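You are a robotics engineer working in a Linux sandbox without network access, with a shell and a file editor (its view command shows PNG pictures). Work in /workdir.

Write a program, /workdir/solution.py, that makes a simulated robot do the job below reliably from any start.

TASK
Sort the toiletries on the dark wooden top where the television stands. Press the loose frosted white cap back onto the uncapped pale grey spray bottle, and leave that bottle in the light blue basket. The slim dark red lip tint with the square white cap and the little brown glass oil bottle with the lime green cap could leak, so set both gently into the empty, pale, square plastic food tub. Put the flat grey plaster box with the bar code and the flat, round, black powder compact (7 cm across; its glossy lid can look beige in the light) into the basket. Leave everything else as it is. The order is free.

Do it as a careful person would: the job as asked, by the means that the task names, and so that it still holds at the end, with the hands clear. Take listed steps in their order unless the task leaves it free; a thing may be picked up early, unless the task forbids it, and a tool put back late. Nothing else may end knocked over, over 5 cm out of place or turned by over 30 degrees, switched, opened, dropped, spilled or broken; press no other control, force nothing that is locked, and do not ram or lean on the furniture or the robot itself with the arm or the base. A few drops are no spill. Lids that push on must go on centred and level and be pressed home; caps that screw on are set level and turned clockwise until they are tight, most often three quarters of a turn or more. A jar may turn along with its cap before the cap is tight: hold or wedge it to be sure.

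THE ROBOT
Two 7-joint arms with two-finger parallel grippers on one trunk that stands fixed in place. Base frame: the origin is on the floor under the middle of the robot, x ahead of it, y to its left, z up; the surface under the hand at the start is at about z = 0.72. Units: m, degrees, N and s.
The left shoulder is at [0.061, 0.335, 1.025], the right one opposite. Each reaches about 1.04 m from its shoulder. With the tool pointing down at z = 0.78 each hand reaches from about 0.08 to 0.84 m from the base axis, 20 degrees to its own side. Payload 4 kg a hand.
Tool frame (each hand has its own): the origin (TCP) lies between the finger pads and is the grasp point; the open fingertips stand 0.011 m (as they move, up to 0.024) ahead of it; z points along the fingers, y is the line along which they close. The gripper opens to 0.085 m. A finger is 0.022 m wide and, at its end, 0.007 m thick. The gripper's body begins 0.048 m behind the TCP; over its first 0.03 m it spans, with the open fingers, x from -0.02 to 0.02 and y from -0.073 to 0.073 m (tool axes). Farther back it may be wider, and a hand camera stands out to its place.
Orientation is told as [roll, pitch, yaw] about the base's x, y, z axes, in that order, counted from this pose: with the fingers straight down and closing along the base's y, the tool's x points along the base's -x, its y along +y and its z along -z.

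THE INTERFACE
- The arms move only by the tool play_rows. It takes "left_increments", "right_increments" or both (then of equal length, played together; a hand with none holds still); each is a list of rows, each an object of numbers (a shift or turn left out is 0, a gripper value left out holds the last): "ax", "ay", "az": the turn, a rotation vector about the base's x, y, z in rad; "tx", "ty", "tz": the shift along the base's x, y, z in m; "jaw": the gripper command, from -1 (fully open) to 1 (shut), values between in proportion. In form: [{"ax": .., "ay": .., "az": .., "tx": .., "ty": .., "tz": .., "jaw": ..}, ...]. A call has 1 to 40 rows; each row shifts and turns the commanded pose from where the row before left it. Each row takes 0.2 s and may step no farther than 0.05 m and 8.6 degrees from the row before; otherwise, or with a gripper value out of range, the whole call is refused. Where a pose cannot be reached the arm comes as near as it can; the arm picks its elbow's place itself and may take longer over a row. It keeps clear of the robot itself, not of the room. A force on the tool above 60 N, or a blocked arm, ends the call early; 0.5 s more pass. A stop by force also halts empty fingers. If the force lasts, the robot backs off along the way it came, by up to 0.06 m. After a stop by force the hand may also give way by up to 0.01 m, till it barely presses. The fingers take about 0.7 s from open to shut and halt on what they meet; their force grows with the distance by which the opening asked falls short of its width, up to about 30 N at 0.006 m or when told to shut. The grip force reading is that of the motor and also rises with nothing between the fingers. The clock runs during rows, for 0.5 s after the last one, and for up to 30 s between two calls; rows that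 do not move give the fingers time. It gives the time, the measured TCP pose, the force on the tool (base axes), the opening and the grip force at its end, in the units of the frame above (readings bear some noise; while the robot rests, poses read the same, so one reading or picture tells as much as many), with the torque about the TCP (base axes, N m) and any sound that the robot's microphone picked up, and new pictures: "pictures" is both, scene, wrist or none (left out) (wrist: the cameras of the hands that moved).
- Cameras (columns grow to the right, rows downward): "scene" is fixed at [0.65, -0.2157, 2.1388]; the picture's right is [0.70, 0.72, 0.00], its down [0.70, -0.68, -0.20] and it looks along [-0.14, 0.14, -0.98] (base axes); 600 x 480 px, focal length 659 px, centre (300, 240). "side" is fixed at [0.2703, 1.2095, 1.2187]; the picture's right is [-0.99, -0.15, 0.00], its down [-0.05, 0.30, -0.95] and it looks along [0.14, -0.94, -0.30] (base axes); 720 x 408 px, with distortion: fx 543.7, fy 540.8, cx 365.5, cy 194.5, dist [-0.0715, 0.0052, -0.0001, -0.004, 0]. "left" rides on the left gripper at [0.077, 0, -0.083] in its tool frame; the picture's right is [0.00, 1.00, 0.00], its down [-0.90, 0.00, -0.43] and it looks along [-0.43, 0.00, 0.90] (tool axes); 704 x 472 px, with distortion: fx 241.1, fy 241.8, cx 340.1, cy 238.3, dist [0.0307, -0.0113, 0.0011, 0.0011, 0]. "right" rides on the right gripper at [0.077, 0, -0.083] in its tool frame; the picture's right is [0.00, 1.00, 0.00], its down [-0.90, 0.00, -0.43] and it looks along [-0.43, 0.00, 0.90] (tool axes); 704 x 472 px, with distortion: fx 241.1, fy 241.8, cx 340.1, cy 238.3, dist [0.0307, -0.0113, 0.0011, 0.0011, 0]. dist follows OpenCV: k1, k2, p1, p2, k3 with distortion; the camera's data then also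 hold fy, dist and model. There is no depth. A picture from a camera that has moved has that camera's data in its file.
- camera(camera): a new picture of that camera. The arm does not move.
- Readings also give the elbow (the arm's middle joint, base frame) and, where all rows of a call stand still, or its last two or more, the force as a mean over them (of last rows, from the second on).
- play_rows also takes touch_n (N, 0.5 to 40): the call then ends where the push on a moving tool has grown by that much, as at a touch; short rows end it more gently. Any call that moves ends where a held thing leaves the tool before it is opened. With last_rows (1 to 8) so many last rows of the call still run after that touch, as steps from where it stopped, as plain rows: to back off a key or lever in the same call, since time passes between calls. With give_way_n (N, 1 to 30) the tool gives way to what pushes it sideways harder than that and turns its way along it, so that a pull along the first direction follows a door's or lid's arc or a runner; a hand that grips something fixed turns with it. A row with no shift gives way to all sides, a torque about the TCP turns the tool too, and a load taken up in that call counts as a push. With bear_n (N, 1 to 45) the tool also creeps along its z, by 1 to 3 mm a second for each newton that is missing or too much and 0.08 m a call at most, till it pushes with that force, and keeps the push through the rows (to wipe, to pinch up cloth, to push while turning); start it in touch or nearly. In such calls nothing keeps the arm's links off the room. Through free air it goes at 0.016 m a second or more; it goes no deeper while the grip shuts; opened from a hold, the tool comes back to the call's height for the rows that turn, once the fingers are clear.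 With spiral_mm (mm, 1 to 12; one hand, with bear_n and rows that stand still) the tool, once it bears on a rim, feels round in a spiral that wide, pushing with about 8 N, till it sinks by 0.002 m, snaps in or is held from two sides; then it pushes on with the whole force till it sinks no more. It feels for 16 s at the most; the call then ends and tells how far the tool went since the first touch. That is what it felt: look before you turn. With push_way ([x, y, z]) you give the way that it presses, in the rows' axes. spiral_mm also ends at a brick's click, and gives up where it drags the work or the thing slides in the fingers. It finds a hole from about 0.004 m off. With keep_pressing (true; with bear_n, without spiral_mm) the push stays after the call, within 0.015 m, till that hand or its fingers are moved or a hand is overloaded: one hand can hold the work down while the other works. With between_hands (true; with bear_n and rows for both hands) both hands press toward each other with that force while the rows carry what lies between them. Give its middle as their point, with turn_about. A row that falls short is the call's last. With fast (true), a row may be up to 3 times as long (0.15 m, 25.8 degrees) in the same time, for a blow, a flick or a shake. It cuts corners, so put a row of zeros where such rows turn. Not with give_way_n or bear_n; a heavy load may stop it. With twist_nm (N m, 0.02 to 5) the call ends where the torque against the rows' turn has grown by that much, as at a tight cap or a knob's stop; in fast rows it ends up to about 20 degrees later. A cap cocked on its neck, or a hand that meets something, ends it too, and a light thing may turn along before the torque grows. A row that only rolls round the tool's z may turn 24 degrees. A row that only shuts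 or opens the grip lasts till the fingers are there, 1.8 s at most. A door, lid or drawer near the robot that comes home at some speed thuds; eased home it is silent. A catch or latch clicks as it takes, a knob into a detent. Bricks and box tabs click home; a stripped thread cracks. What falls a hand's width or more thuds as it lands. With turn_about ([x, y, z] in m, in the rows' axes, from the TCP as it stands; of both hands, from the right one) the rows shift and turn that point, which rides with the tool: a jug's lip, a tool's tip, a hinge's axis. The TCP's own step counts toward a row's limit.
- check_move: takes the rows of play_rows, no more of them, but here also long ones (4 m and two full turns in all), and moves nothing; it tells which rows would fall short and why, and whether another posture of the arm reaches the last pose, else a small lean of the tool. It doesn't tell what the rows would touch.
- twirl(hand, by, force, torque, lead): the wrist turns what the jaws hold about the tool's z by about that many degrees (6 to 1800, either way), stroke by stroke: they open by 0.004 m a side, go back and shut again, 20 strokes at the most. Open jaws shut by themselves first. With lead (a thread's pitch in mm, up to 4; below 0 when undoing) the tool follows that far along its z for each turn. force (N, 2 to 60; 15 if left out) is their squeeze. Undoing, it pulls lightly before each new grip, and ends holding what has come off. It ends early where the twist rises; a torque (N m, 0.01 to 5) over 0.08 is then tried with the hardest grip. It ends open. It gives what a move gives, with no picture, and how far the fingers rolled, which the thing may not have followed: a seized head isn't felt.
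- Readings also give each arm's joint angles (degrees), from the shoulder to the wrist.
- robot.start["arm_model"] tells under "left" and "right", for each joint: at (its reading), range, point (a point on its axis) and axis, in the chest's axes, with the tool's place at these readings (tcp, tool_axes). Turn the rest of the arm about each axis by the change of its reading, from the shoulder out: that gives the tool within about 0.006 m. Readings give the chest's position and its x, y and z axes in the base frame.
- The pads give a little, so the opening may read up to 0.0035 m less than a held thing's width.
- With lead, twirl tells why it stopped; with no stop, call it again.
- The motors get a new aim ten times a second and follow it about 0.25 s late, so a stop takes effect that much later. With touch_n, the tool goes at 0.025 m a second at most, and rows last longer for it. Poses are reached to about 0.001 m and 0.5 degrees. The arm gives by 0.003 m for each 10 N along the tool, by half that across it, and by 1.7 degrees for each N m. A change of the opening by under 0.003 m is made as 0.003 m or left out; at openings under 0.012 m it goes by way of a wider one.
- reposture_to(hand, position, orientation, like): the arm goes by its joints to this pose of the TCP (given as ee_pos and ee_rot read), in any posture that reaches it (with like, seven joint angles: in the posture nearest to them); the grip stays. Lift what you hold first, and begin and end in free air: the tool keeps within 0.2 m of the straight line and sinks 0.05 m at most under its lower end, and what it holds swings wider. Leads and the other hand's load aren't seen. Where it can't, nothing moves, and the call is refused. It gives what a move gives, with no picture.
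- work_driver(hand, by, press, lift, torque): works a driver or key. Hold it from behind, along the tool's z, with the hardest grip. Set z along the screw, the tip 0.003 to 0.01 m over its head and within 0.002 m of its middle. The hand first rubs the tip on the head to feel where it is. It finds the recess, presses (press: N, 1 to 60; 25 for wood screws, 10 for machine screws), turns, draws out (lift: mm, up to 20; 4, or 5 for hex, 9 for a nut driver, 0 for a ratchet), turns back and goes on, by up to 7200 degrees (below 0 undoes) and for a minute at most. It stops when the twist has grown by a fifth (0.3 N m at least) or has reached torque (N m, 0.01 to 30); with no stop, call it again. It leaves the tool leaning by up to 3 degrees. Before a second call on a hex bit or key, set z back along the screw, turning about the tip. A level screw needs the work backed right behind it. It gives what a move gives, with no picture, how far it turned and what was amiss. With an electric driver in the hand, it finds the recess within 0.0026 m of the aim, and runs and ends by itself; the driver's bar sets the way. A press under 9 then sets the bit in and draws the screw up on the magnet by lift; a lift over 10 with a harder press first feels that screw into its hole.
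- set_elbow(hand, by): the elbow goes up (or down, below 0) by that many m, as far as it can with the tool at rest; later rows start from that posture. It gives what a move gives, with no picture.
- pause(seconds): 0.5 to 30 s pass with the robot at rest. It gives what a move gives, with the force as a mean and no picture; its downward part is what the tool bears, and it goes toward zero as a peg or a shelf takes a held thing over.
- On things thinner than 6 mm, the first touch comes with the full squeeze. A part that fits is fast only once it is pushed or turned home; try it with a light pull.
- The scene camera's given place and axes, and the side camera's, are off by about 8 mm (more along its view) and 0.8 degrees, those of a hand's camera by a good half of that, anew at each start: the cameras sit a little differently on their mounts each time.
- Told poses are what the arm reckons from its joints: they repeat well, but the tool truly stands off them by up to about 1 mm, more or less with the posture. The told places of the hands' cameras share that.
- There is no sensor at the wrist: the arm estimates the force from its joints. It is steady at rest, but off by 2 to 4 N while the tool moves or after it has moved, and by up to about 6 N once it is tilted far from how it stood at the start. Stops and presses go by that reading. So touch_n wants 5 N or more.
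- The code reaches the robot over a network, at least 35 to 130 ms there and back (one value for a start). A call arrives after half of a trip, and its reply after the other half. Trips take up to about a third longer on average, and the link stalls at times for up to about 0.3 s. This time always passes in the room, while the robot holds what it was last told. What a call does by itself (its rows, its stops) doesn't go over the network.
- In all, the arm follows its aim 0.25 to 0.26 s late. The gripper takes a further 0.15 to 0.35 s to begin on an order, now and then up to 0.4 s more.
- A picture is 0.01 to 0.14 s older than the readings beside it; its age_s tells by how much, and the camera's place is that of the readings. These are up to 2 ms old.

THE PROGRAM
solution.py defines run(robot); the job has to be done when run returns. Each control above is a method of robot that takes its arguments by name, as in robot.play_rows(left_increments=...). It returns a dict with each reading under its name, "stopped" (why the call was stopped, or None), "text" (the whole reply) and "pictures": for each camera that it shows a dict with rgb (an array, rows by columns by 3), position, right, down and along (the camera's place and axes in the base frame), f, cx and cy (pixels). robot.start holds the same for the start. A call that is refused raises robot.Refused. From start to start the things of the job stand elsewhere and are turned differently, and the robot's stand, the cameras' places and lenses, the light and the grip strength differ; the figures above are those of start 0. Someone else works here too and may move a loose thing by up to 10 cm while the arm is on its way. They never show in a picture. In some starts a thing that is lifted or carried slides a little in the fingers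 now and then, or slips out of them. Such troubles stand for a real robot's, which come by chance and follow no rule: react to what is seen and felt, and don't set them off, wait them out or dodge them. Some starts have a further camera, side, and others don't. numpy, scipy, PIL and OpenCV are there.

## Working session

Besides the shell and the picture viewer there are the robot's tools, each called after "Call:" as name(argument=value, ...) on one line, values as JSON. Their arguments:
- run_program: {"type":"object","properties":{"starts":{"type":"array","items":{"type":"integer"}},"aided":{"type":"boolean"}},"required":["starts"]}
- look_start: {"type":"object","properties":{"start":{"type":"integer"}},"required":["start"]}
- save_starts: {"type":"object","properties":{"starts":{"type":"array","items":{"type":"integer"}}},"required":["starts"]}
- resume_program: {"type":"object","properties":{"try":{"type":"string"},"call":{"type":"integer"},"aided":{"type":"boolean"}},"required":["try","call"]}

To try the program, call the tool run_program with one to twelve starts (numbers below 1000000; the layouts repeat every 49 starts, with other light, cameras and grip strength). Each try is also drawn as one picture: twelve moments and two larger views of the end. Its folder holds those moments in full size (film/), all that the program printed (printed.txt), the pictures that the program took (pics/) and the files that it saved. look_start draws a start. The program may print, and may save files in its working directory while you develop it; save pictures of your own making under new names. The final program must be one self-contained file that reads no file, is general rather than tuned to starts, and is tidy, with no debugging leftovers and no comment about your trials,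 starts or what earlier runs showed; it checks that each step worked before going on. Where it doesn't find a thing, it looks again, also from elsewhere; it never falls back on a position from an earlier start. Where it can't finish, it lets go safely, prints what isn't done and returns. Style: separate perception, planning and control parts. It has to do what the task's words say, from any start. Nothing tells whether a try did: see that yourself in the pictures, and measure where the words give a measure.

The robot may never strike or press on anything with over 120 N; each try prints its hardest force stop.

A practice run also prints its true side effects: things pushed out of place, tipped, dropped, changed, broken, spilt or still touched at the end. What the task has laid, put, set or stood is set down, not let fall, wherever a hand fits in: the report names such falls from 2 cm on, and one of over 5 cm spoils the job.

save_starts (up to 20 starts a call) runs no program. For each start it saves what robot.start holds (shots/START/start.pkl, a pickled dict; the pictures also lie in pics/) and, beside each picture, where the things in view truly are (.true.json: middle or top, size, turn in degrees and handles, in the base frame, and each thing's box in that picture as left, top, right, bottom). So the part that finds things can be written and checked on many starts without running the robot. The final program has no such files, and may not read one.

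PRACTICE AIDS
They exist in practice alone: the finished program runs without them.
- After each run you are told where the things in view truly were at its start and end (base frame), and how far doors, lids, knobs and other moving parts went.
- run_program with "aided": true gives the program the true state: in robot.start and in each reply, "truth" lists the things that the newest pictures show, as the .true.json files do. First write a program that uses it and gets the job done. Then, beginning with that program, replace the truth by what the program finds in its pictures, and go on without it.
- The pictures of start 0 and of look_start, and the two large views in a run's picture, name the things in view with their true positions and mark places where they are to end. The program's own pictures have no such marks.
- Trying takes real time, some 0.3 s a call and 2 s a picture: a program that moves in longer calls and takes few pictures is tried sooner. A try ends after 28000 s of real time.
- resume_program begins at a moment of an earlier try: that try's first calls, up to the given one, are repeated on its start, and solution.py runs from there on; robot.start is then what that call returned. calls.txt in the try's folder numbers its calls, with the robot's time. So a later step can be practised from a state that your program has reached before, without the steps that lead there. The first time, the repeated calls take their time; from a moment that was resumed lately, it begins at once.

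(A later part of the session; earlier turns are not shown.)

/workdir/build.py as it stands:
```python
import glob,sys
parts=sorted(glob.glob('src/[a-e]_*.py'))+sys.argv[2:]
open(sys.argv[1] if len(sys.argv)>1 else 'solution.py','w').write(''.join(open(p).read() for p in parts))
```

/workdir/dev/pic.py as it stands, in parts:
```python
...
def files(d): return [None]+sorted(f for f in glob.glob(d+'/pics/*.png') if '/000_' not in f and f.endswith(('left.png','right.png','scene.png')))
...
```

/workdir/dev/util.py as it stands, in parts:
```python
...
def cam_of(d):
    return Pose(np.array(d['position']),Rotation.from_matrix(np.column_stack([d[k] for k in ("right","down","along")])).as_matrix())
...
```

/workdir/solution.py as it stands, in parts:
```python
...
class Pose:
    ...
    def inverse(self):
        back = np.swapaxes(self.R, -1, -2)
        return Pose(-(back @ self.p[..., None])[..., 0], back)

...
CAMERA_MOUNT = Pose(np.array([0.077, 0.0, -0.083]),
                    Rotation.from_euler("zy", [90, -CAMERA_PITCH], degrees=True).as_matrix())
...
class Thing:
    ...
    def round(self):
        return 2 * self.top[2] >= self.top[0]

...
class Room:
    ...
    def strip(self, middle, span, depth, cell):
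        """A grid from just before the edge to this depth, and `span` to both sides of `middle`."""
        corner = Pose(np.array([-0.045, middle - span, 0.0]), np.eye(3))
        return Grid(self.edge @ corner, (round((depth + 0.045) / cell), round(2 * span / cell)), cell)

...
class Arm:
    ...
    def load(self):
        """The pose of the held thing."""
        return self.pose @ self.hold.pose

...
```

Call:
run_program(starts=[993,995,997,998,1003,1004,1005,1008,1009,1010,1011,1013], aided=false)

```text
start 993: the program ran to its end; ended at 291 s after 278 calls; force stops 0; side effects: none; picture: runs/031_start993/film.png
truly, at the start (base frame, m): face mist bottle middle [0.517, -0.021, 0.779], turned -15.0 degrees; lip tint middle [0.604, 0.133, 0.757], turned -110.0 degrees; food box middle [0.89, 0.32, 0.745], turned 172.0 degrees; hair oil bottle middle [0.799, 0.148, 0.755], turned -135.0 degrees; powder compact middle [0.706, 0.172, 0.725], turned 176.0 degrees; plastic basket middle [0.561, 0.051, 0.774], turned -148.0 degrees; plaster box middle [0.326, -0.13, 0.729], turned -85.0 degrees; television middle [0.609, -0.206, 0.925], turned -135.0 degrees; face mist bottle button middle [0.517, -0.021, 0.848], slid to -0.0 (shut 0.0, open 0.005); body scrub tube middle [0.5, 0.023, 0.782], turned 144.0 degrees; face mist bottle cap middle [0.481, -0.113, 0.738], turned -135.0 degrees; day cream tube middle [0.497, 0.065, 0.78], turned 116.0 degrees; baby shoe middle [0.574, 0.034, 0.774]; face wash tube middle [0.525, 0.083, 0.782], turned 95.0 degrees; pill box lid middle [0.371, -0.125, 0.732], turned to -0.0 degrees (shut 0.0, open 105.0); paper slip middle [0.417, -0.086, 0.72], its own corners [[0.427, -0.037, 0.72], [0.369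, -0.103, 0.72], [0.407, -0.136, 0.72], [0.465, -0.069, 0.72]], 100% lying open
truly, at the end (base frame, m): face mist bottle middle [0.518, -0.021, 0.779], turned -15.0 degrees; lip tint middle [0.906, 0.332, 0.757], turned -170.0 degrees; food box middle [0.89, 0.32, 0.745], turned 172.0 degrees; hair oil bottle middle [0.876, 0.308, 0.758], turned -95.0 degrees; powder compact middle [0.618, 0.039, 0.799], turned -137.0 degrees; plastic basket middle [0.561, 0.051, 0.774], turned -148.0 degrees; plaster box middle [0.617, 0.026, 0.819], turned 34.0 degrees; face mist bottle button middle [0.518, -0.021, 0.848], slid to -0.0 (shut 0.0, open 0.005); face mist bottle cap middle [0.518, -0.021, 0.843], turned -92.0 degrees; pill box lid middle [0.371, -0.125, 0.732], turned to -0.0 degrees (shut 0.0, open 105.0); pill box middle [0.372, -0.125, 0.724], turned -157.0 degrees; body scrub tube middle [0.5, 0.023, 0.782], turned 144.0 degrees; paper slip middle [0.417, -0.086, 0.72], its own corners [[0.427, -0.037, 0.72], [0.369, -0.103, 0.72], [0.407, -0.136, 0.72], [0.465, -0.069, 0.72]], 100% lying open; day cream tube middle [0.497, 0.065, 0.78], turned 116.0 degrees; battery pack middle [0.365, -0.212, 0.728], turned -131.0 degrees; television middle [0.609, -0.206, 0.925], turned -135.0 degrees
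truly, parts that move: face mist bottle button slides from 0 (shut) to 5 (open) mm: -0 at the start, -0 to -0 on the way, -0 at the end; pill box lid turns from 0 (shut) to 105 (open) degrees: -0 at the start, -0 to -0 on the way, -0 at the end; powder compact lid turns from 0 (shut) to 110 (open) degrees: -0 at the start, -0 to -0 on the way, -0 at the end; television power button slides from 0 (shut) to 2 (open) mm: -0 at the start, -0 to -0 on the way, -0 at the end; floss box lid turns from 0 (shut) to 105 (open) degrees: -0 at the start, -0 to -0 on the way, -0 at the end; earbud case lid turns from 0 (shut) to 105 (open) degrees: -0 at the start, -0 to -0 on the way, -0 at the end
The bottle is capped and all four things are in their containers.

start 995: the program ran to its end; ended at 294 s after 288 calls; force stops 0; side effects: none; picture: runs/031_start995/film.png
truly, at the start (base frame, m): face mist bottle middle [0.588, -0.021, 0.779], turned -15.0 degrees; lip tint middle [0.675, 0.133, 0.757], turned -110.0 degrees; food box middle [0.929, 0.294, 0.745], turned 108.0 degrees; hair oil bottle middle [0.87, 0.148, 0.755], turned -135.0 degrees; powder compact middle [0.744, 0.233, 0.725], turned -55.0 degrees; plastic basket middle [0.632, 0.051, 0.774], turned -148.0 degrees; plaster box middle [0.397, -0.13, 0.729], turned -85.0 degrees; television middle [0.68, -0.206, 0.925], turned -135.0 degrees; face mist bottle button middle [0.588, -0.021, 0.848], slid to -0.0 (shut 0.0, open 0.005); body scrub tube middle [0.571, 0.023, 0.782], turned 144.0 degrees; pill box lid middle [0.442, -0.125, 0.732], turned to -0.0 degrees (shut 0.0, open 105.0); face mist bottle cap middle [0.552, -0.113, 0.738], turned -135.0 degrees; pill box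 middle [0.442, -0.125, 0.724], turned -157.0 degrees; paper slip middle [0.488, -0.086, 0.72], its own corners [[0.498, -0.037, 0.72], [0.44, -0.103, 0.72], [0.478, -0.136, 0.72], [0.536, -0.069, 0.72]], 100% lying open; floss box lid middle [0.531, -0.2, 0.733], turned to -0.0 degrees (shut 0.0, open 105.0); day cream tube middle [0.568, 0.065, 0.78], turned 116.0 degrees
truly, at the end (base frame, m): face mist bottle middle [0.588, -0.021, 0.779], turned -15.0 degrees; lip tint middle [0.913, 0.302, 0.757], turned 180.0 degrees; food box middle [0.929, 0.294, 0.745], turned 109.0 degrees; hair oil bottle middle [0.947, 0.286, 0.758], turned -74.0 degrees; powder compact middle [0.684, 0.036, 0.799], turned -68.0 degrees; plastic basket middle [0.632, 0.051, 0.774], turned -148.0 degrees; plaster box middle [0.693, 0.034, 0.821], turned 41.0 degrees; pill box lid middle [0.442, -0.125, 0.732], turned to -0.0 degrees (shut 0.0, open 105.0); face mist bottle button middle [0.588, -0.021, 0.848], slid to -0.0 (shut 0.0, open 0.005); face mist bottle cap middle [0.588, -0.021, 0.843], turned -64.0 degrees; pill box middle [0.442, -0.125, 0.724], turned -157.0 degrees; battery pack middle [0.436, -0.212, 0.728], turned -131.0 degrees; paper slip middle [0.488, -0.086, 0.72], its own corners [[0.498, -0.037, 0.72], [0.44, -0.103, 0.72], [0.478, -0.136, 0.72], [0.536, -0.069, 0.72]], 100% lying open; eraser middle [0.498, -0.193, 0.724], turned -130.0 degrees; body scrub tube middle [0.571, 0.023, 0.782], turned 144.0 degrees; television middle [0.68, -0.206, 0.925], turned -135.0 degrees
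truly, parts that move: face mist bottle button slides from 0 (shut) to 5 (open) mm: -0 at the start, -0 to -0 on the way, -0 at the end; pill box lid turns from 0 (shut) to 105 (open) degrees: -0 at the start, -0 to -0 on the way, -0 at the end; floss box lid turns from 0 (shut) to 105 (open) degrees: -0 at the start, -0 to -0 on the way, -0 at the end; earbud case lid turns from 0 (shut) to 105 (open) degrees: -0 at the start, -0 to -0 on the way, -0 at the end; powder compact lid turns from 0 (shut) to 110 (open) degrees: -0 at the start, -0 to -0 on the way, -0 at the end; television power button slides from 0 (shut) to 2 (open) mm: -0 at the start, -0 to -0 on the way, -0 at the end
The bottle is capped and all four things are in their containers.

start 997: the program ran to its end; ended at 834 s after 847 calls; force stops 1, the hardest at 60 N; side effects: none; picture: runs/031_start997/film.png
truly, at the start (base frame, m): face mist bottle middle [0.553, -0.056, 0.779], turned -15.0 degrees; lip tint middle [0.639, 0.098, 0.757], turned -110.0 degrees; food box middle [0.942, 0.384, 0.745], turned -94.0 degrees; hair oil bottle middle [0.834, 0.113, 0.755], turned -135.0 degrees; powder compact middle [0.762, 0.172, 0.725], turned -40.0 degrees; plastic basket middle [0.596, 0.016, 0.774], turned -148.0 degrees; plaster box middle [0.361, -0.165, 0.729], turned -85.0 degrees; television middle [0.645, -0.241, 0.925], turned -135.0 degrees; face mist bottle button middle [0.553, -0.056, 0.848], slid to -0.0 (shut 0.0, open 0.005); pill box lid middle [0.407, -0.16, 0.732], turned to -0.0 degrees (shut 0.0, open 105.0); face mist bottle cap middle [0.516, -0.148, 0.738], turned -135.0 degrees; body scrub tube middle [0.536, -0.012, 0.782], turned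 144.0 degrees; pill box middle [0.407, -0.16, 0.724], turned -157.0 degrees; floss box lid middle [0.496, -0.235, 0.733], turned to -0.0 degrees (shut 0.0, open 105.0); paper slip middle [0.453, -0.122, 0.72], its own corners [[0.463, -0.072, 0.72], [0.405, -0.138, 0.72], [0.443, -0.171, 0.72], [0.5, -0.105, 0.72]], 100% lying open; eraser middle [0.462, -0.228, 0.724], turned -130.0 degrees
truly, at the end (base frame, m): face mist bottle middle [0.553, -0.056, 0.779], turned -15.0 degrees; lip tint middle [0.928, 0.371, 0.757], turned 168.0 degrees; food box middle [0.943, 0.384, 0.745], turned -94.0 degrees; hair oil bottle middle [0.954, 0.37, 0.758], turned -82.0 degrees; powder compact middle [0.641, -0.004, 0.8], turned -59.0 degrees; plastic basket middle [0.596, 0.016, 0.774], turned -148.0 degrees; plaster box middle [0.656, -0.006, 0.82], turned 35.0 degrees; battery pack middle [0.401, -0.248, 0.728], turned -131.0 degrees; coat button middle [0.374, -0.333, 0.722], turned -135.0 degrees; finger ring middle [0.4, -0.319, 0.723], turned -135.0 degrees; pill box lid middle [0.407, -0.16, 0.732], turned to -0.0 degrees (shut 0.0, open 105.0); earbud case lid middle [0.384, -0.389, 0.738], turned to -0.0 degrees (shut 0.0, open 105.0); hair pin middle [0.425, -0.291, 0.723], turned -139.0 degrees; pill box middle [0.407, -0.16, 0.724], turned -157.0 degrees; clear pin tray middle [0.432, -0.294, 0.726], turned -133.0 degrees; earbud case middle [0.384, -0.39, 0.727], turned -131.0 degrees
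truly, parts that move: face mist bottle button slides from 0 (shut) to 5 (open) mm: -0 at the start, -0 to -0 on the way, -0 at the end; pill box lid turns from 0 (shut) to 105 (open) degrees: -0 at the start, -0 to -0 on the way, -0 at the end; floss box lid turns from 0 (shut) to 105 (open) degrees: -0 at the start, -0 to -0 on the way, -0 at the end; powder compact lid turns from 0 (shut) to 110 (open) degrees: -0 at the start, -0 to -0 on the way, -0 at the end; television power button slides from 0 (shut) to 2 (open) mm: -0 at the start, -0 to -0 on the way, -0 at the end; earbud case lid turns from 0 (shut) to 105 (open) degrees: -0 at the start, -0 to -0 on the way, -0 at the end
The bottle is capped and all four things are in their containers.

start 998: the program ran to its end; ended at 417 s after 405 calls; force stops 0; side effects: none; picture: runs/031_start998/film.png
truly, at the start (base frame, m): face mist bottle middle [0.553, -0.056, 0.779], turned -15.0 degrees; lip tint middle [0.639, 0.098, 0.757], turned -110.0 degrees; food box middle [0.904, 0.372, 0.745], turned -61.0 degrees; hair oil bottle middle [0.834, 0.113, 0.755], turned -135.0 degrees; powder compact middle [0.75, 0.131, 0.725], turned -36.0 degrees; plastic basket middle [0.596, 0.016, 0.774], turned -148.0 degrees; plaster box middle [0.361, -0.165, 0.729], turned -85.0 degrees; television middle [0.645, -0.241, 0.925], turned -135.0 degrees; face mist bottle button middle [0.553, -0.056, 0.848], slid to -0.0 (shut 0.0, open 0.005); day cream tube middle [0.533, 0.029, 0.78], turned 116.0 degrees; face wash tube middle [0.56, 0.048, 0.782], turned 95.0 degrees; lip tint cap middle [0.639, 0.098, 0.803], turned -110.0 degrees; body scrub tube middle [0.536, -0.012, 0.782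], turned 144.0 degrees; pill box lid middle [0.407, -0.16, 0.732], turned to -0.0 degrees (shut 0.0, open 105.0); face mist bottle cap middle [0.516, -0.148, 0.738], turned -135.0 degrees; pill box middle [0.407, -0.161, 0.724], turned -157.0 degrees
truly, at the end (base frame, m): face mist bottle middle [0.553, -0.057, 0.779], turned -15.0 degrees; lip tint middle [0.91, 0.39, 0.757], turned 171.0 degrees; food box middle [0.904, 0.372, 0.745], turned -61.0 degrees; hair oil bottle middle [0.899, 0.354, 0.758], turned -57.0 degrees; powder compact middle [0.66, 0.008, 0.796], turned -9.0 degrees; plastic basket middle [0.596, 0.016, 0.774], turned -148.0 degrees; plaster box middle [0.646, -0.014, 0.81], turned 31.0 degrees; face mist bottle button middle [0.553, -0.057, 0.848], slid to -0.0 (shut 0.0, open 0.005); face mist bottle cap middle [0.553, -0.057, 0.843], turned -65.0 degrees; pill box lid middle [0.407, -0.16, 0.732], turned to -0.0 degrees (shut 0.0, open 105.0); pill box middle [0.407, -0.161, 0.724], turned -157.0 degrees; paper slip middle [0.453, -0.122, 0.72], its own corners [[0.463, -0.072, 0.72], [0.405, -0.138, 0.72], [0.443, -0.171, 0.72], [0.5, -0.105, 0.72]], 100% lying open; body scrub tube middle [0.536, -0.012, 0.782], turned 144.0 degrees; day cream tube middle [0.533, 0.029, 0.78], turned 116.0 degrees; television middle [0.645, -0.241, 0.925], turned -135.0 degrees; battery pack middle [0.401, -0.248, 0.728], turned -131.0 degrees
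truly, parts that move: face mist bottle button slides from 0 (shut) to 5 (open) mm: -0 at the start, -0 to -0 on the way, -0 at the end; pill box lid turns from 0 (shut) to 105 (open) degrees: -0 at the start, -0 to -0 on the way, -0 at the end; powder compact lid turns from 0 (shut) to 110 (open) degrees: -0 at the start, -0 to -0 on the way, -0 at the end; television power button slides from 0 (shut) to 2 (open) mm: -0 at the start, -0 to -0 on the way, -0 at the end; floss box lid turns from 0 (shut) to 105 (open) degrees: -0 at the start, -0 to -0 on the way, -0 at the end; earbud case lid turns from 0 (shut) to 105 (open) degrees: -0 at the start, -0 to -0 on the way, -0 at the end
The bottle is capped and all four things are in their containers.

start 1003: the program ran to its end; ended at 291 s after 284 calls; force stops 0; side effects: none; picture: runs/031_start1003/film.png
truly, at the start (base frame, m): face mist bottle middle [0.517, -0.092, 0.779], turned -15.0 degrees; lip tint middle [0.604, 0.062, 0.757], turned -110.0 degrees; food box middle [0.929, 0.39, 0.745], turned 64.0 degrees; hair oil bottle middle [0.799, 0.078, 0.755], turned -135.0 degrees; powder compact middle [0.692, 0.113, 0.725], turned 132.0 degrees; plastic basket middle [0.561, -0.019, 0.774], turned -148.0 degrees; plaster box middle [0.326, -0.201, 0.729], turned -85.0 degrees; television middle [0.609, -0.277, 0.925], turned -135.0 degrees; face mist bottle button middle [0.517, -0.092, 0.848], slid to -0.0 (shut 0.0, open 0.005); lip tint cap middle [0.604, 0.062, 0.803], turned -110.0 degrees; body scrub tube middle [0.5, -0.048, 0.782], turned 144.0 degrees; face mist bottle cap middle [0.481, -0.184, 0.738], turned -135.0 degrees; face wash tube middle [0.525,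 0.012, 0.782], turned 95.0 degrees; day cream tube middle [0.497, -0.006, 0.78], turned 116.0 degrees; pill box lid middle [0.371, -0.196, 0.732], turned to -0.0 degrees (shut 0.0, open 105.0); floss box lid middle [0.461, -0.271, 0.733], turned to -0.0 degrees (shut 0.0, open 105.0)
truly, at the end (base frame, m): face mist bottle middle [0.517, -0.092, 0.779], turned -15.0 degrees; lip tint middle [0.948, 0.397, 0.757], turned 170.0 degrees; food box middle [0.929, 0.39, 0.745], turned 64.0 degrees; hair oil bottle middle [0.911, 0.385, 0.758], turned -95.0 degrees; powder compact middle [0.614, -0.034, 0.8], turned 169.0 degrees; plastic basket middle [0.561, -0.019, 0.774], turned -148.0 degrees; plaster box middle [0.625, -0.038, 0.82], turned 37.0 degrees; face mist bottle button middle [0.517, -0.092, 0.848], slid to -0.0 (shut 0.0, open 0.005); face mist bottle cap middle [0.517, -0.092, 0.843], turned -75.0 degrees; body scrub tube middle [0.5, -0.048, 0.782], turned 144.0 degrees; day cream tube middle [0.497, -0.006, 0.78], turned 116.0 degrees; pill box lid middle [0.371, -0.196, 0.732], turned to -0.0 degrees (shut 0.0, open 105.0); pill box middle [0.372, -0.196, 0.724], turned -157.0 degrees; paper slip middle [0.417, -0.157, 0.72], its own corners [[0.427, -0.107, 0.72], [0.369, -0.174, 0.72], [0.407, -0.207, 0.72], [0.465, -0.14, 0.72]], 100% lying open; television middle [0.609, -0.277, 0.925], turned -135.0 degrees; face wash tube middle [0.525, 0.012, 0.782], turned 95.0 degrees
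truly, parts that move: face mist bottle button slides from 0 (shut) to 5 (open) mm: -0 at the start, -0 to -0 on the way, -0 at the end; pill box lid turns from 0 (shut) to 105 (open) degrees: -0 at the start, -0 to -0 on the way, -0 at the end; floss box lid turns from 0 (shut) to 105 (open) degrees: -0 at the start, -0 to -0 on the way, -0 at the end; powder compact lid turns from 0 (shut) to 110 (open) degrees: -0 at the start, -0 to -0 on the way, -0 at the end; television power button slides from 0 (shut) to 2 (open) mm: -0 at the start, -0 to -0 on the way, -0 at the end; earbud case lid turns from 0 (shut) to 105 (open) degrees: -0 at the start, -0 to -0 on the way, -0 at the end
The bottle is capped and all four things are in their containers.

start 1004: the program ran to its end; ended at 297 s after 282 calls; force stops 0; side effects: none; picture: runs/031_start1004/film.png
truly, at the start (base frame, m): face mist bottle middle [0.517, -0.021, 0.779], turned -15.0 degrees; lip tint middle [0.604, 0.133, 0.757], turned -110.0 degrees; food box middle [0.827, 0.257, 0.745], turned -125.0 degrees; hair oil bottle middle [0.799, 0.148, 0.755], turned -135.0 degrees; powder compact middle [0.664, 0.202, 0.725], turned -38.0 degrees; plastic basket middle [0.561, 0.051, 0.774], turned -148.0 degrees; plaster box middle [0.326, -0.13, 0.729], turned -85.0 degrees; face mist bottle button middle [0.517, -0.021, 0.848], slid to -0.0 (shut 0.0, open 0.005); television middle [0.609, -0.206, 0.925], turned -135.0 degrees; body scrub tube middle [0.5, 0.023, 0.782], turned 144.0 degrees; day cream tube middle [0.497, 0.065, 0.78], turned 116.0 degrees; lip tint cap middle [0.604, 0.133, 0.803], turned -110.0 degrees; face wash tube middle [0.525, 0.083, 0.782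], turned 95.0 degrees; pill box lid middle [0.371, -0.125, 0.732], turned to -0.0 degrees (shut 0.0, open 105.0); face mist bottle cap middle [0.481, -0.113, 0.738], turned -135.0 degrees; pill box middle [0.372, -0.125, 0.724], turned -157.0 degrees
truly, at the end (base frame, m): face mist bottle middle [0.517, -0.021, 0.779], turned -15.0 degrees; lip tint middle [0.822, 0.275, 0.757], turned -10.0 degrees; food box middle [0.827, 0.257, 0.745], turned -125.0 degrees; hair oil bottle middle [0.83, 0.238, 0.758], turned -115.0 degrees; powder compact middle [0.608, 0.033, 0.8], turned -25.0 degrees; plastic basket middle [0.561, 0.051, 0.774], turned -148.0 degrees; plaster box middle [0.623, 0.031, 0.82], turned 36.0 degrees; face mist bottle button middle [0.517, -0.021, 0.848], slid to -0.0 (shut 0.0, open 0.005); face mist bottle cap middle [0.517, -0.021, 0.843], turned -95.0 degrees; pill box lid middle [0.371, -0.125, 0.732], turned to -0.0 degrees (shut 0.0, open 105.0); pill box middle [0.372, -0.125, 0.724], turned -157.0 degrees; body scrub tube middle [0.5, 0.023, 0.782], turned 144.0 degrees; paper slip middle [0.417, -0.086, 0.72], its own corners [[0.427, -0.037, 0.72], [0.369, -0.103, 0.72], [0.407, -0.136, 0.72], [0.465, -0.069, 0.72]], 100% lying open; day cream tube middle [0.497, 0.065, 0.78], turned 116.0 degrees; battery pack middle [0.365, -0.212, 0.728], turned -131.0 degrees; television middle [0.609, -0.206, 0.925], turned -135.0 degrees
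truly, parts that move: face mist bottle button slides from 0 (shut) to 5 (open) mm: -0 at the start, -0 to -0 on the way, -0 at the end; pill box lid turns from 0 (shut) to 105 (open) degrees: -0 at the start, -0 to -0 on the way, -0 at the end; powder compact lid turns from 0 (shut) to 110 (open) degrees: -0 at the start, -0 to -0 on the way, -0 at the end; television power button slides from 0 (shut) to 2 (open) mm: -0 at the start, -0 to -0 on the way, -0 at the end; floss box lid turns from 0 (shut) to 105 (open) degrees: -0 at the start, -0 to -0 on the way, -0 at the end; earbud case lid turns from 0 (shut) to 105 (open) degrees: -0 at the start, -0 to -0 on the way, -0 at the end
The bottle is capped and all four things are in their containers.

start 1005: the program ran to its end; ended at 299 s after 303 calls; force stops 0; side effects: none; picture: runs/031_start1005/film.png
truly, at the start (base frame, m): face mist bottle middle [0.553, -0.056, 0.779], turned -15.0 degrees; lip tint middle [0.639, 0.098, 0.757], turned -110.0 degrees; food box middle [0.916, 0.194, 0.745], turned -166.0 degrees; hair oil bottle middle [0.834, 0.113, 0.755], turned -135.0 degrees; powder compact middle [0.74, 0.158, 0.725], turned 22.0 degrees; plastic basket middle [0.596, 0.016, 0.774], turned -148.0 degrees; plaster box middle [0.361, -0.165, 0.729], turned -85.0 degrees; television middle [0.645, -0.241, 0.925], turned -135.0 degrees; face mist bottle button middle [0.553, -0.056, 0.848], slid to -0.0 (shut 0.0, open 0.005); lip tint cap middle [0.639, 0.098, 0.803], turned -110.0 degrees; pill box lid middle [0.407, -0.16, 0.732], turned to -0.0 degrees (shut 0.0, open 105.0); face mist bottle cap middle [0.516, -0.148, 0.738], turned -135.0 degrees; body scrub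 tube middle [0.536, -0.012, 0.782], turned 144.0 degrees; face wash tube middle [0.56, 0.048, 0.782], turned 95.0 degrees; pill box middle [0.407, -0.161, 0.724], turned -157.0 degrees; floss box lid middle [0.496, -0.236, 0.733], turned to -0.0 degrees (shut 0.0, open 105.0)
truly, at the end (base frame, m): face mist bottle middle [0.553, -0.056, 0.779], turned -15.0 degrees; lip tint middle [0.924, 0.212, 0.757], turned -169.0 degrees; food box middle [0.916, 0.194, 0.745], turned -166.0 degrees; hair oil bottle middle [0.907, 0.178, 0.758], turned -75.0 degrees; powder compact middle [0.646, -0.001, 0.8], turned -51.0 degrees; plastic basket middle [0.596, 0.016, 0.774], turned -148.0 degrees; plaster box middle [0.648, -0.012, 0.82], turned 32.0 degrees; face mist bottle button middle [0.553, -0.056, 0.848], slid to -0.0 (shut 0.0, open 0.005); face mist bottle cap middle [0.553, -0.056, 0.843], turned -108.0 degrees; pill box lid middle [0.407, -0.16, 0.732], turned to -0.0 degrees (shut 0.0, open 105.0); pill box middle [0.407, -0.161, 0.724], turned -157.0 degrees; paper slip middle [0.453, -0.122, 0.72], its own corners [[0.463, -0.072, 0.72], [0.405, -0.138, 0.72], [0.443, -0.171, 0.72], [0.5, -0.105, 0.72]], 100% lying open; body scrub tube middle [0.536, -0.012, 0.782], turned 144.0 degrees; day cream tube middle [0.533, 0.029, 0.78], turned 116.0 degrees; television middle [0.645, -0.241, 0.925], turned -135.0 degrees; battery pack middle [0.401, -0.248, 0.728], turned -131.0 degrees
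truly, parts that move: face mist bottle button slides from 0 (shut) to 5 (open) mm: -0 at the start, -0 to -0 on the way, -0 at the end; pill box lid turns from 0 (shut) to 105 (open) degrees: -0 at the start, -0 to -0 on the way, -0 at the end; floss box lid turns from 0 (shut) to 105 (open) degrees: -0 at the start, -0 to -0 on the way, -0 at the end; powder compact lid turns from 0 (shut) to 110 (open) degrees: -0 at the start, -0 to -0 on the way, -0 at the end; television power button slides from 0 (shut) to 2 (open) mm: -0 at the start, -0 to -0 on the way, -0 at the end; earbud case lid turns from 0 (shut) to 105 (open) degrees: -0 at the start, -0 to -0 on the way, -0 at the end
The bottle is capped and all four things are in their containers.

start 1008: the program ran to its end; ended at 297 s after 296 calls; force stops 0; side effects: none; picture: runs/031_start1008/film.png
truly, at the start (base frame, m): face mist bottle middle [0.588, -0.091, 0.779], turned -15.0 degrees; lip tint middle [0.675, 0.062, 0.757], turned -110.0 degrees; food box middle [0.935, 0.279, 0.745], turned -53.0 degrees; hair oil bottle middle [0.87, 0.078, 0.755], turned -135.0 degrees; powder compact middle [0.764, 0.127, 0.725], turned -135.0 degrees; plastic basket middle [0.632, -0.019, 0.774], turned -148.0 degrees; plaster box middle [0.397, -0.201, 0.729], turned -85.0 degrees; face mist bottle button middle [0.588, -0.091, 0.848], slid to -0.0 (shut 0.0, open 0.005); television middle [0.68, -0.277, 0.925], turned -135.0 degrees; body scrub tube middle [0.571, -0.048, 0.782], turned 144.0 degrees; pill box lid middle [0.442, -0.196, 0.732], turned to -0.0 degrees (shut 0.0, open 105.0); pill box middle [0.442, -0.196, 0.724], turned -157.0 degrees; face mist bottle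 cap middle [0.552, -0.184, 0.738], turned -135.0 degrees; day cream tube middle [0.568, -0.006, 0.78], turned 116.0 degrees; paper slip middle [0.488, -0.157, 0.72], its own corners [[0.498, -0.107, 0.72], [0.44, -0.174, 0.72], [0.478, -0.206, 0.72], [0.536, -0.14, 0.72]], 100% lying open; eraser middle [0.498, -0.264, 0.724], turned -130.0 degrees
truly, at the end (base frame, m): face mist bottle middle [0.588, -0.091, 0.779], turned -15.0 degrees; lip tint middle [0.917, 0.282, 0.757], turned 180.0 degrees; food box middle [0.935, 0.279, 0.745], turned -53.0 degrees; hair oil bottle middle [0.955, 0.277, 0.758], turned -95.0 degrees; powder compact middle [0.689, -0.031, 0.8], turned -120.0 degrees; plastic basket middle [0.632, -0.019, 0.774], turned -148.0 degrees; plaster box middle [0.692, -0.041, 0.82], turned 35.0 degrees; face mist bottle button middle [0.588, -0.091, 0.848], slid to -0.0 (shut 0.0, open 0.005); face mist bottle cap middle [0.588, -0.091, 0.843], turned 26.0 degrees; pill box lid middle [0.442, -0.196, 0.732], turned to -0.0 degrees (shut 0.0, open 105.0); pill box middle [0.442, -0.196, 0.724], turned -157.0 degrees; paper slip middle [0.488, -0.157, 0.72], its own corners [[0.498, -0.107, 0.72], [0.44, -0.174, 0.72], [0.478, -0.206, 0.72], [0.536, -0.14, 0.72]], 100% lying open; body scrub tube middle [0.571, -0.048, 0.782], turned 144.0 degrees; battery pack middle [0.436, -0.283, 0.728], turned -131.0 degrees; television middle [0.68, -0.277, 0.925], turned -135.0 degrees; eraser middle [0.498, -0.264, 0.724], turned -130.0 degrees
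truly, parts that move: face mist bottle button slides from 0 (shut) to 5 (open) mm: -0 at the start, -0 to -0 on the way, -0 at the end; pill box lid turns from 0 (shut) to 105 (open) degrees: -0 at the start, -0 to -0 on the way, -0 at the end; powder compact lid turns from 0 (shut) to 110 (open) degrees: -0 at the start, -0 to -0 on the way, -0 at the end; television power button slides from 0 (shut) to 2 (open) mm: -0 at the start, -0 to -0 on the way, -0 at the end; floss box lid turns from 0 (shut) to 105 (open) degrees: -0 at the start, -0 to -0 on the way, -0 at the end; earbud case lid turns from 0 (shut) to 105 (open) degrees: -0 at the start, -0 to -0 on the way, -0 at the end
The bottle is capped and all four things are in their containers.

start 1009: the program ran to its end; ended at 395 s after 385 calls; force stops 0; side effects: none; picture: runs/031_start1009/film.png
truly, at the start (base frame, m): face mist bottle middle [0.588, -0.021, 0.779], turned -15.0 degrees; lip tint middle [0.675, 0.133, 0.757], turned -110.0 degrees; food box middle [0.89, 0.284, 0.745], turned -27.0 degrees; hair oil bottle middle [0.87, 0.149, 0.755], turned -135.0 degrees; powder compact middle [0.777, 0.176, 0.725], turned 169.0 degrees; plastic basket middle [0.632, 0.052, 0.774], turned -148.0 degrees; plaster box middle [0.397, -0.13, 0.729], turned -85.0 degrees; face mist bottle button middle [0.588, -0.021, 0.848], slid to -0.0 (shut 0.0, open 0.005); television middle [0.68, -0.206, 0.925], turned -135.0 degrees; body scrub tube middle [0.571, 0.023, 0.782], turned 144.0 degrees; pill box lid middle [0.442, -0.125, 0.732], turned to -0.0 degrees (shut 0.0, open 105.0); face mist bottle cap middle [0.552, -0.113, 0.738], turned -135.0 degrees; pill box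 middle [0.442, -0.125, 0.724], turned -157.0 degrees; paper slip middle [0.488, -0.086, 0.72], its own corners [[0.498, -0.037, 0.72], [0.44, -0.103, 0.72], [0.478, -0.136, 0.72], [0.536, -0.069, 0.72]], 100% lying open; day cream tube middle [0.568, 0.065, 0.78], turned 116.0 degrees; eraser middle [0.498, -0.193, 0.724], turned -130.0 degrees
truly, at the end (base frame, m): face mist bottle middle [0.588, -0.021, 0.779], turned -15.0 degrees; lip tint middle [0.885, 0.302, 0.757], turned -180.0 degrees; food box middle [0.89, 0.284, 0.745], turned -27.0 degrees; hair oil bottle middle [0.897, 0.265, 0.758], turned -125.0 degrees; powder compact middle [0.679, 0.034, 0.8], turned 116.0 degrees; plastic basket middle [0.632, 0.051, 0.774], turned -148.0 degrees; plaster box middle [0.69, 0.028, 0.82], turned -145.0 degrees; day cream tube middle [0.568, 0.065, 0.78], turned 116.0 degrees; face wash tube middle [0.596, 0.083, 0.782], turned 95.0 degrees; face mist bottle button middle [0.588, -0.021, 0.848], slid to -0.0 (shut 0.0, open 0.005); face mist bottle cap middle [0.588, -0.021, 0.843], turned -124.0 degrees; body scrub tube middle [0.571, 0.023, 0.782], turned 144.0 degrees; day cream tube cap middle [0.568, 0.065, 0.732], turned 116.0 degrees; face wash tube cap middle [0.596, 0.083, 0.732], turned 95.0 degrees; body scrub tube cap middle [0.571, 0.023, 0.732], turned 144.0 degrees; baby shoe middle [0.645, 0.035, 0.774]
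truly, parts that move: face mist bottle button slides from 0 (shut) to 5 (open) mm: -0 at the start, -0 to -0 on the way, -0 at the end; pill box lid turns from 0 (shut) to 105 (open) degrees: -0 at the start, -0 to -0 on the way, -0 at the end; powder compact lid turns from 0 (shut) to 110 (open) degrees: -0 at the start, -0 to -0 on the way, -0 at the end; television power button slides from 0 (shut) to 2 (open) mm: -0 at the start, -0 to -0 on the way, -0 at the end; earbud case lid turns from 0 (shut) to 105 (open) degrees: -0 at the start, -0 to -0 on the way, -0 at the end; floss box lid turns from 0 (shut) to 105 (open) degrees: -0 at the start, -0 to -0 on the way, -0 at the end
The bottle is capped and all four things are in their containers.

start 1010: the program ran to its end; ended at 361 s after 384 calls; force stops 0; side effects: none; picture: runs/031_start1010/film.png
truly, at the start (base frame, m): face mist bottle middle [0.517, -0.091, 0.779], turned -15.0 degrees; lip tint middle [0.604, 0.062, 0.757], turned -110.0 degrees; food box middle [0.926, 0.325, 0.745], turned 38.0 degrees; hair oil bottle middle [0.799, 0.078, 0.755], turned -135.0 degrees; powder compact middle [0.754, 0.246, 0.725], turned -61.0 degrees; plastic basket middle [0.561, -0.019, 0.774], turned -148.0 degrees; plaster box middle [0.326, -0.201, 0.729], turned -85.0 degrees; television middle [0.609, -0.277, 0.925], turned -135.0 degrees; face mist bottle button middle [0.517, -0.091, 0.848], slid to -0.0 (shut 0.0, open 0.005); lip tint cap middle [0.604, 0.062, 0.803], turned -110.0 degrees; body scrub tube middle [0.5, -0.048, 0.782], turned 144.0 degrees; face wash tube middle [0.525, 0.012, 0.782], turned 95.0 degrees; day cream tube middle [0.497, -0.006,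 0.78], turned 116.0 degrees; face mist bottle cap middle [0.481, -0.184, 0.738], turned -135.0 degrees; pill box lid middle [0.371, -0.196, 0.732], turned to -0.0 degrees (shut 0.0, open 105.0); paper slip middle [0.417, -0.157, 0.72], its own corners [[0.427, -0.107, 0.72], [0.369, -0.174, 0.72], [0.407, -0.206, 0.72], [0.465, -0.14, 0.72]], 100% lying open
truly, at the end (base frame, m): face mist bottle middle [0.517, -0.091, 0.779], turned -15.0 degrees; lip tint middle [0.947, 0.324, 0.757], turned -170.0 degrees; food box middle [0.926, 0.325, 0.745], turned 38.0 degrees; hair oil bottle middle [0.907, 0.328, 0.758], turned -85.0 degrees; powder compact middle [0.623, -0.028, 0.798], turned -105.0 degrees; plastic basket middle [0.561, -0.019, 0.774], turned -148.0 degrees; plaster box middle [0.623, -0.039, 0.818], turned 36.0 degrees; face mist bottle button middle [0.517, -0.091, 0.848], slid to -0.0 (shut 0.0, open 0.005); face mist bottle cap middle [0.517, -0.091, 0.843], turned 35.0 degrees; body scrub tube middle [0.5, -0.048, 0.782], turned 144.0 degrees; day cream tube middle [0.497, -0.006, 0.78], turned 116.0 degrees; pill box lid middle [0.371, -0.196, 0.732], turned to -0.0 degrees (shut 0.0, open 105.0); pill box middle [0.372, -0.196, 0.724], turned -157.0 degrees; paper slip middle [0.417, -0.157, 0.72], its own corners [[0.427, -0.107, 0.72], [0.369, -0.174, 0.72], [0.407, -0.206, 0.72], [0.465, -0.14, 0.72]], 100% lying open; television middle [0.609, -0.277, 0.925], turned -135.0 degrees; face wash tube middle [0.525, 0.012, 0.782], turned 95.0 degrees
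truly, parts that move: face mist bottle button slides from 0 (shut) to 5 (open) mm: -0 at the start, -0 to -0 on the way, -0 at the end; pill box lid turns from 0 (shut) to 105 (open) degrees: -0 at the start, -0 to -0 on the way, -0 at the end; powder compact lid turns from 0 (shut) to 110 (open) degrees: -0 at the start, -0 to -0 on the way, -0 at the end; television power button slides from 0 (shut) to 2 (open) mm: -0 at the start, -0 to -0 on the way, -0 at the end; floss box lid turns from 0 (shut) to 105 (open) degrees: -0 at the start, -0 to -0 on the way, -0 at the end; earbud case lid turns from 0 (shut) to 105 (open) degrees: -0 at the start, -0 to -0 on the way, -0 at the end
The bottle is capped and all four things are in their containers.

start 1011: the program ran to its end; ended at 553 s after 536 calls; force stops 0; side effects: none; picture: runs/031_start1011/film.png
truly, at the start (base frame, m): face mist bottle middle [0.623, -0.056, 0.779], turned -15.0 degrees; lip tint middle [0.71, 0.098, 0.757], turned -110.0 degrees; food box middle [0.905, 0.317, 0.745], turned -128.0 degrees; hair oil bottle middle [0.905, 0.113, 0.755], turned -135.0 degrees; powder compact middle [0.815, 0.181, 0.725], turned -51.0 degrees; plastic basket middle [0.667, 0.016, 0.774], turned -148.0 degrees; plaster box middle [0.432, -0.165, 0.729], turned -85.0 degrees; television middle [0.715, -0.241, 0.925], turned -135.0 degrees; face mist bottle button middle [0.623, -0.056, 0.848], slid to -0.0 (shut 0.0, open 0.005); pill box lid middle [0.477, -0.16, 0.732], turned to -0.0 degrees (shut 0.0, open 105.0); floss box lid middle [0.567, -0.235, 0.733], turned to -0.0 degrees (shut 0.0, open 105.0); battery pack middle [0.471, -0.248, 0.728], turned -131.0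 degrees; eraser middle [0.533, -0.228, 0.724], turned -130.0 degrees; face mist bottle cap middle [0.587, -0.148, 0.738], turned -135.0 degrees; pill box middle [0.478, -0.16, 0.724], turned -157.0 degrees; floss box middle [0.567, -0.236, 0.725], turned -148.0 degrees
truly, at the end (base frame, m): face mist bottle middle [0.624, -0.055, 0.779], turned -15.0 degrees; lip tint middle [0.886, 0.313, 0.757], turned 179.0 degrees; food box middle [0.905, 0.317, 0.745], turned -128.0 degrees; hair oil bottle middle [0.926, 0.319, 0.758], turned -115.0 degrees; powder compact middle [0.711, -0.004, 0.8], turned -108.0 degrees; plastic basket middle [0.667, 0.016, 0.774], turned -148.0 degrees; plaster box middle [0.719, -0.011, 0.82], turned 36.0 degrees; battery pack middle [0.471, -0.248, 0.728], turned -131.0 degrees; pill box lid middle [0.477, -0.16, 0.732], turned to -0.0 degrees (shut 0.0, open 105.0); pill box middle [0.478, -0.16, 0.724], turned -157.0 degrees; coat button middle [0.445, -0.333, 0.722], turned -135.0 degrees; finger ring middle [0.471, -0.319, 0.723], turned -135.0 degrees; earbud case lid middle [0.455, -0.389, 0.738], turned to -0.0 degrees (shut 0.0, open 105.0); hair pin middle [0.496, -0.291, 0.723], turned -139.0 degrees; clear pin tray middle [0.502, -0.294, 0.726], turned -133.0 degrees; balm jar lid middle [0.502, -0.358, 0.744], turned -135.0 degrees
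truly, parts that move: face mist bottle button slides from 0 (shut) to 5 (open) mm: -0 at the start, -0 to -0 on the way, -0 at the end; pill box lid turns from 0 (shut) to 105 (open) degrees: -0 at the start, -0 to -0 on the way, -0 at the end; floss box lid turns from 0 (shut) to 105 (open) degrees: -0 at the start, -0 to -0 on the way, -0 at the end; powder compact lid turns from 0 (shut) to 110 (open) degrees: -0 at the start, -0 to -0 on the way, -0 at the end; television power button slides from 0 (shut) to 2 (open) mm: -0 at the start, -0 to -0 on the way, -0 at the end; earbud case lid turns from 0 (shut) to 105 (open) degrees: -0 at the start, -0 to -0 on the way, -0 at the end
The bottle is capped and all four things are in their containers.

start 1013: the program ran to its end; ended at 307 s after 306 calls; force stops 0; side effects: none; picture: runs/031_start1013/film.png
truly, at the start (base frame, m): face mist bottle middle [0.553, -0.056, 0.779], turned -15.0 degrees; lip tint middle [0.639, 0.098, 0.757], turned -110.0 degrees; food box middle [0.897, 0.178, 0.745], turned 70.0 degrees; hair oil bottle middle [0.834, 0.113, 0.755], turned -135.0 degrees; powder compact middle [0.828, 0.299, 0.725], turned -64.0 degrees; plastic basket middle [0.596, 0.016, 0.774], turned -148.0 degrees; plaster box middle [0.361, -0.165, 0.729], turned -85.0 degrees; face mist bottle button middle [0.553, -0.056, 0.848], slid to -0.0 (shut 0.0, open 0.005); television middle [0.645, -0.241, 0.925], turned -135.0 degrees; body scrub tube middle [0.536, -0.012, 0.782], turned 144.0 degrees; face mist bottle cap middle [0.516, -0.148, 0.738], turned -135.0 degrees; pill box lid middle [0.407, -0.16, 0.732], turned to -0.0 degrees (shut 0.0, open 105.0); pill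 box middle [0.407, -0.16, 0.724], turned -157.0 degrees; paper slip middle [0.453, -0.122, 0.72], its own corners [[0.463, -0.072, 0.72], [0.405, -0.138, 0.72], [0.443, -0.171, 0.72], [0.5, -0.105, 0.72]], 100% lying open; floss box lid middle [0.496, -0.235, 0.733], turned to -0.0 degrees (shut 0.0, open 105.0); day cream tube middle [0.533, 0.029, 0.78], turned 116.0 degrees
truly, at the end (base frame, m): face mist bottle middle [0.553, -0.056, 0.779], turned -15.0 degrees; lip tint middle [0.914, 0.188, 0.757], turned 170.0 degrees; food box middle [0.897, 0.178, 0.745], turned 70.0 degrees; hair oil bottle middle [0.879, 0.17, 0.758], turned -115.0 degrees; powder compact middle [0.649, 0.001, 0.8], turned -120.0 degrees; plastic basket middle [0.596, 0.016, 0.774], turned -148.0 degrees; plaster box middle [0.659, -0.002, 0.821], turned 40.0 degrees; face mist bottle button middle [0.553, -0.056, 0.848], slid to -0.0 (shut 0.0, open 0.005); face mist bottle cap middle [0.553, -0.056, 0.843], turned -65.0 degrees; pill box lid middle [0.407, -0.16, 0.732], turned to -0.0 degrees (shut 0.0, open 105.0); pill box middle [0.407, -0.16, 0.724], turned -157.0 degrees; paper slip middle [0.453, -0.122, 0.72], its own corners [[0.463, -0.072, 0.72], [0.405, -0.138, 0.72], [0.443, -0.171, 0.72], [0.5, -0.105, 0.72]], 100% lying open; body scrub tube middle [0.536, -0.012, 0.782], turned 144.0 degrees; day cream tube middle [0.533, 0.029, 0.78], turned 116.0 degrees; television middle [0.645, -0.241, 0.925], turned -135.0 degrees; battery pack middle [0.401, -0.248, 0.728], turned -131.0 degrees
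truly, parts that move: face mist bottle button slides from 0 (shut) to 5 (open) mm: -0 at the start, -0 to -0 on the way, -0 at the end; pill box lid turns from 0 (shut) to 105 (open) degrees: -0 at the start, -0 to -0 on the way, -0 at the end; floss box lid turns from 0 (shut) to 105 (open) degrees: -0 at the start, -0 to -0 on the way, -0 at the end; television power button slides from 0 (shut) to 2 (open) mm: -0 at the start, -0 to -0 on the way, -0 at the end; powder compact lid turns from 0 (shut) to 110 (open) degrees: -0 at the start, -0 to 0.1 on the way, -0 at the end; earbud case lid turns from 0 (shut) to 105 (open) degrees: -0 at the start, -0 to -0 on the way, -0 at the end
The bottle is capped and all four things are in their containers.
```

View /workdir/runs/031_start997/film.png

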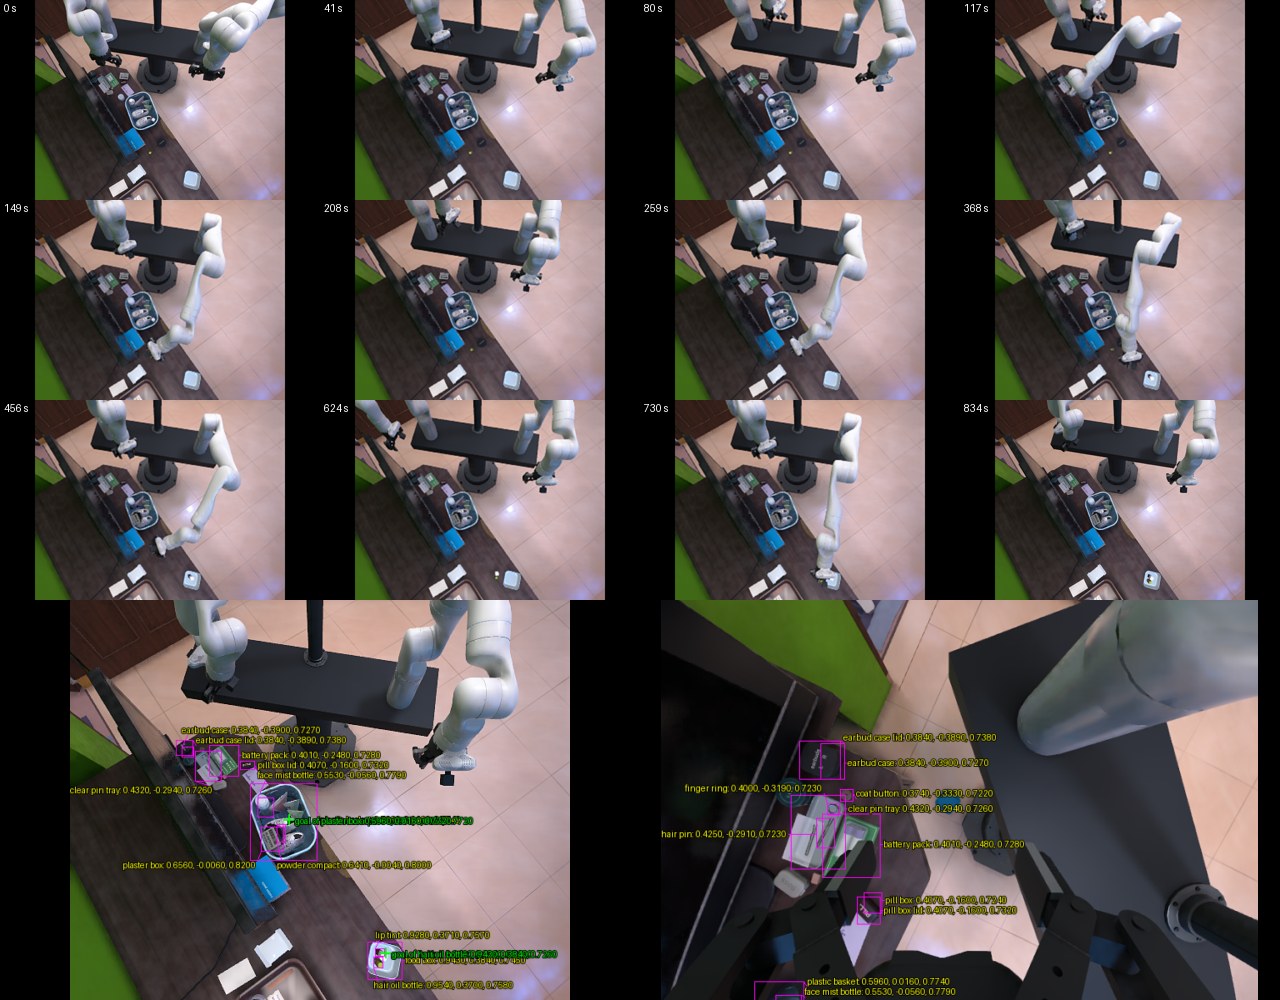

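```bash
cd /workdir; cp solution.py /tmp/final_v1.py; ls runs/031_start997/film | tr '\n' ' '; for s in 997 1011 998 1009 1010; do echo; echo "== $s"; grep -v -E "^[0-9]+ [0-9.]+ s (play_rows|camera|check_move|set_elbow)$" runs/031_start$s/calls.txt | cut -c1-120 | head -20; done
```

```text
00_0s.png 01_41s.png 02_80s.png 03_117s.png 04_149s.png 05_208s.png 06_259s.png 07_368s.png 08_456s.png 09_624s.png 10_730s.png 11_834s.png 
== 997
5 13.3 s reposture_to
141 162.5 s pause
234 250.3 s pause
561 562.6 s pause

== 1011

== 998
142 161.4 s pause

== 1009
5 13.2 s reposture_to

== 1010
```

```bash
cd /workdir; python build.py solution.py dev/debug.py; cat > tmp.py <<'E'
from dev.util import *
d='runs/031_start997'; F=files(d); calls=[l.split() for l in open(d+'/calls.txt') if l.strip().endswith('camera')]
out=[]
for i,(f,c) in enumerate(zip(F[1:],calls),1):
    t=cam_of(load(f))@CAMERA_MOUNT.inverse()
    if abs((t@CAMERA_MOUNT).p[2]-1.03)>0.004: out.append('%d@%s/%ss %s'%(i,c[0],c[1][:-2],np.round(t.p,2).tolist()))
print('; '.join(out).replace('0.','.'))
E
python tmp.py
```

```text
17@64/85s [.52, -.15, .82]; 18@68/89s [.52, -.15, .78]; 19@71/91s [.52, -.15, .76]; 20@73/93s [.52, -.15, .76]; 21@81/99s [.56, .0, .91]; 22@127/148s [.83, .12, .87]; 23@132/153s [.83, .12, .83]; 24@136/157s [.83, .12, .78]; 25@138/158s [.83, .12, .78]; 42@220/237s [.81, .12, .87]; 43@225/241s [.81, .12, .83]; 44@229/245s [.81, .12, .78]; 45@231/247s [.81, .12, .78]; 63@314/325s [.63, .09, .9]; 64@318/329s [.63, .09, .86]; 65@321/331s [.63, .09, .83]; 66@323/333s [.63, .09, .83]; 67@334/344s [.88, .3, .85]; 68@354/364s [.88, .29, .85]; 69@357/365s [.87, .24, .87]; 70@363/372s [.76, .17, .8]; 71@366/375s [.76, .17, .76]; 72@369/377s [.76, .17, .74]; 73@371/379s [.76, .17, .74]; 74@379/386s [.55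, .1, .97]; 75@393/400s [.59, .08, .94]; 77@402/409s [.36, -.16, .81]; 78@406/412s [.36, -.17, .77]; 79@409/414s [.36, -.16, .75]; 80@411/415s [.36, -.16, .75]; 81@422/427s [.54, -.02, .99]; 82@436/440s [.61, -.04, .97]; 83@439/441s [.57, -.07, .94]; 84@445/449s [.81, .13, .87]; 85@448/452s [.81, .13, .83]; 86@451/456s [.81, .13, .78]; 87@453/457s [.81, .13, .78]; 88@461/465s [.83, .47, .92]; 105@549/550s [.93, .29, .87]; 106@553/554s [.93, .29, .83]; 107@556/557s [.93, .29, .78]; 108@558/558s [.93, .29, .78]; 126@627/633s [.9, .28, .9]; 127@631/636s [.91, .28, .86]; 128@634/639s [.91, .28, .81]; 129@636/641s [.91, .28, .81]; 130@643/647s [.86, .45, .84]; 131@663/665s [.85, .45, .85]; 132@666/666s [.83, .5, .87]; 133@670/671s [.93, .29, .87]; 134@673/674s [.93, .28, .83]; 135@676/677s [.93, .28, .78]; 136@678/679s [.93, .28, .78]; 137@686/686s [.83, .47, .92]; 138@703/703s [.83, .47, .92]; 139@718/717s [.83, .47, .92]; 157@806/797s [.93, .29, .87]; 158@811/802s [.93, .29, .83]; 159@814/805s [.94, .29, .78]; 160@816/806s [.94, .29, .78]; 161@824/813s [.83, .47, .92]; 162@842/829s [.8, .49, .99]; 163@845/831s [.83, .51, .93]
```

```bash
cd /workdir; python -m dev.pic runs/031_start997 87 88 95 105 126 137 138 139 161; sed -n '459,475p;684,724p' runs/031_start997/calls.txt | grep -v check_move | sed 's/ s play_rows//' | tr '\n' ';'
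```

```text
459 464.1;460 465.4;461 465.5 s camera;463 467.9;464 469.3;466 471.3;467 472.1;468 472.8;470 476.0;472 477.7;474 480.1;475 481.2;684 685.4;685 686.3;686 686.5 s camera;688 688.1;689 689.7;691 691.6;692 693.1;693 693.9;694 694.8;695 695.7;697 698.4;699 700.0;701 701.6;702 703.3;703 703.3 s camera;705 705.0;706 706.4;708 707.8;709 708.5;710 709.3;712 711.9;714 713.4;716 715.0;717 716.9;718 717.0 s camera;720 718.7;721 720.2;723 721.4;724 722.3;
```

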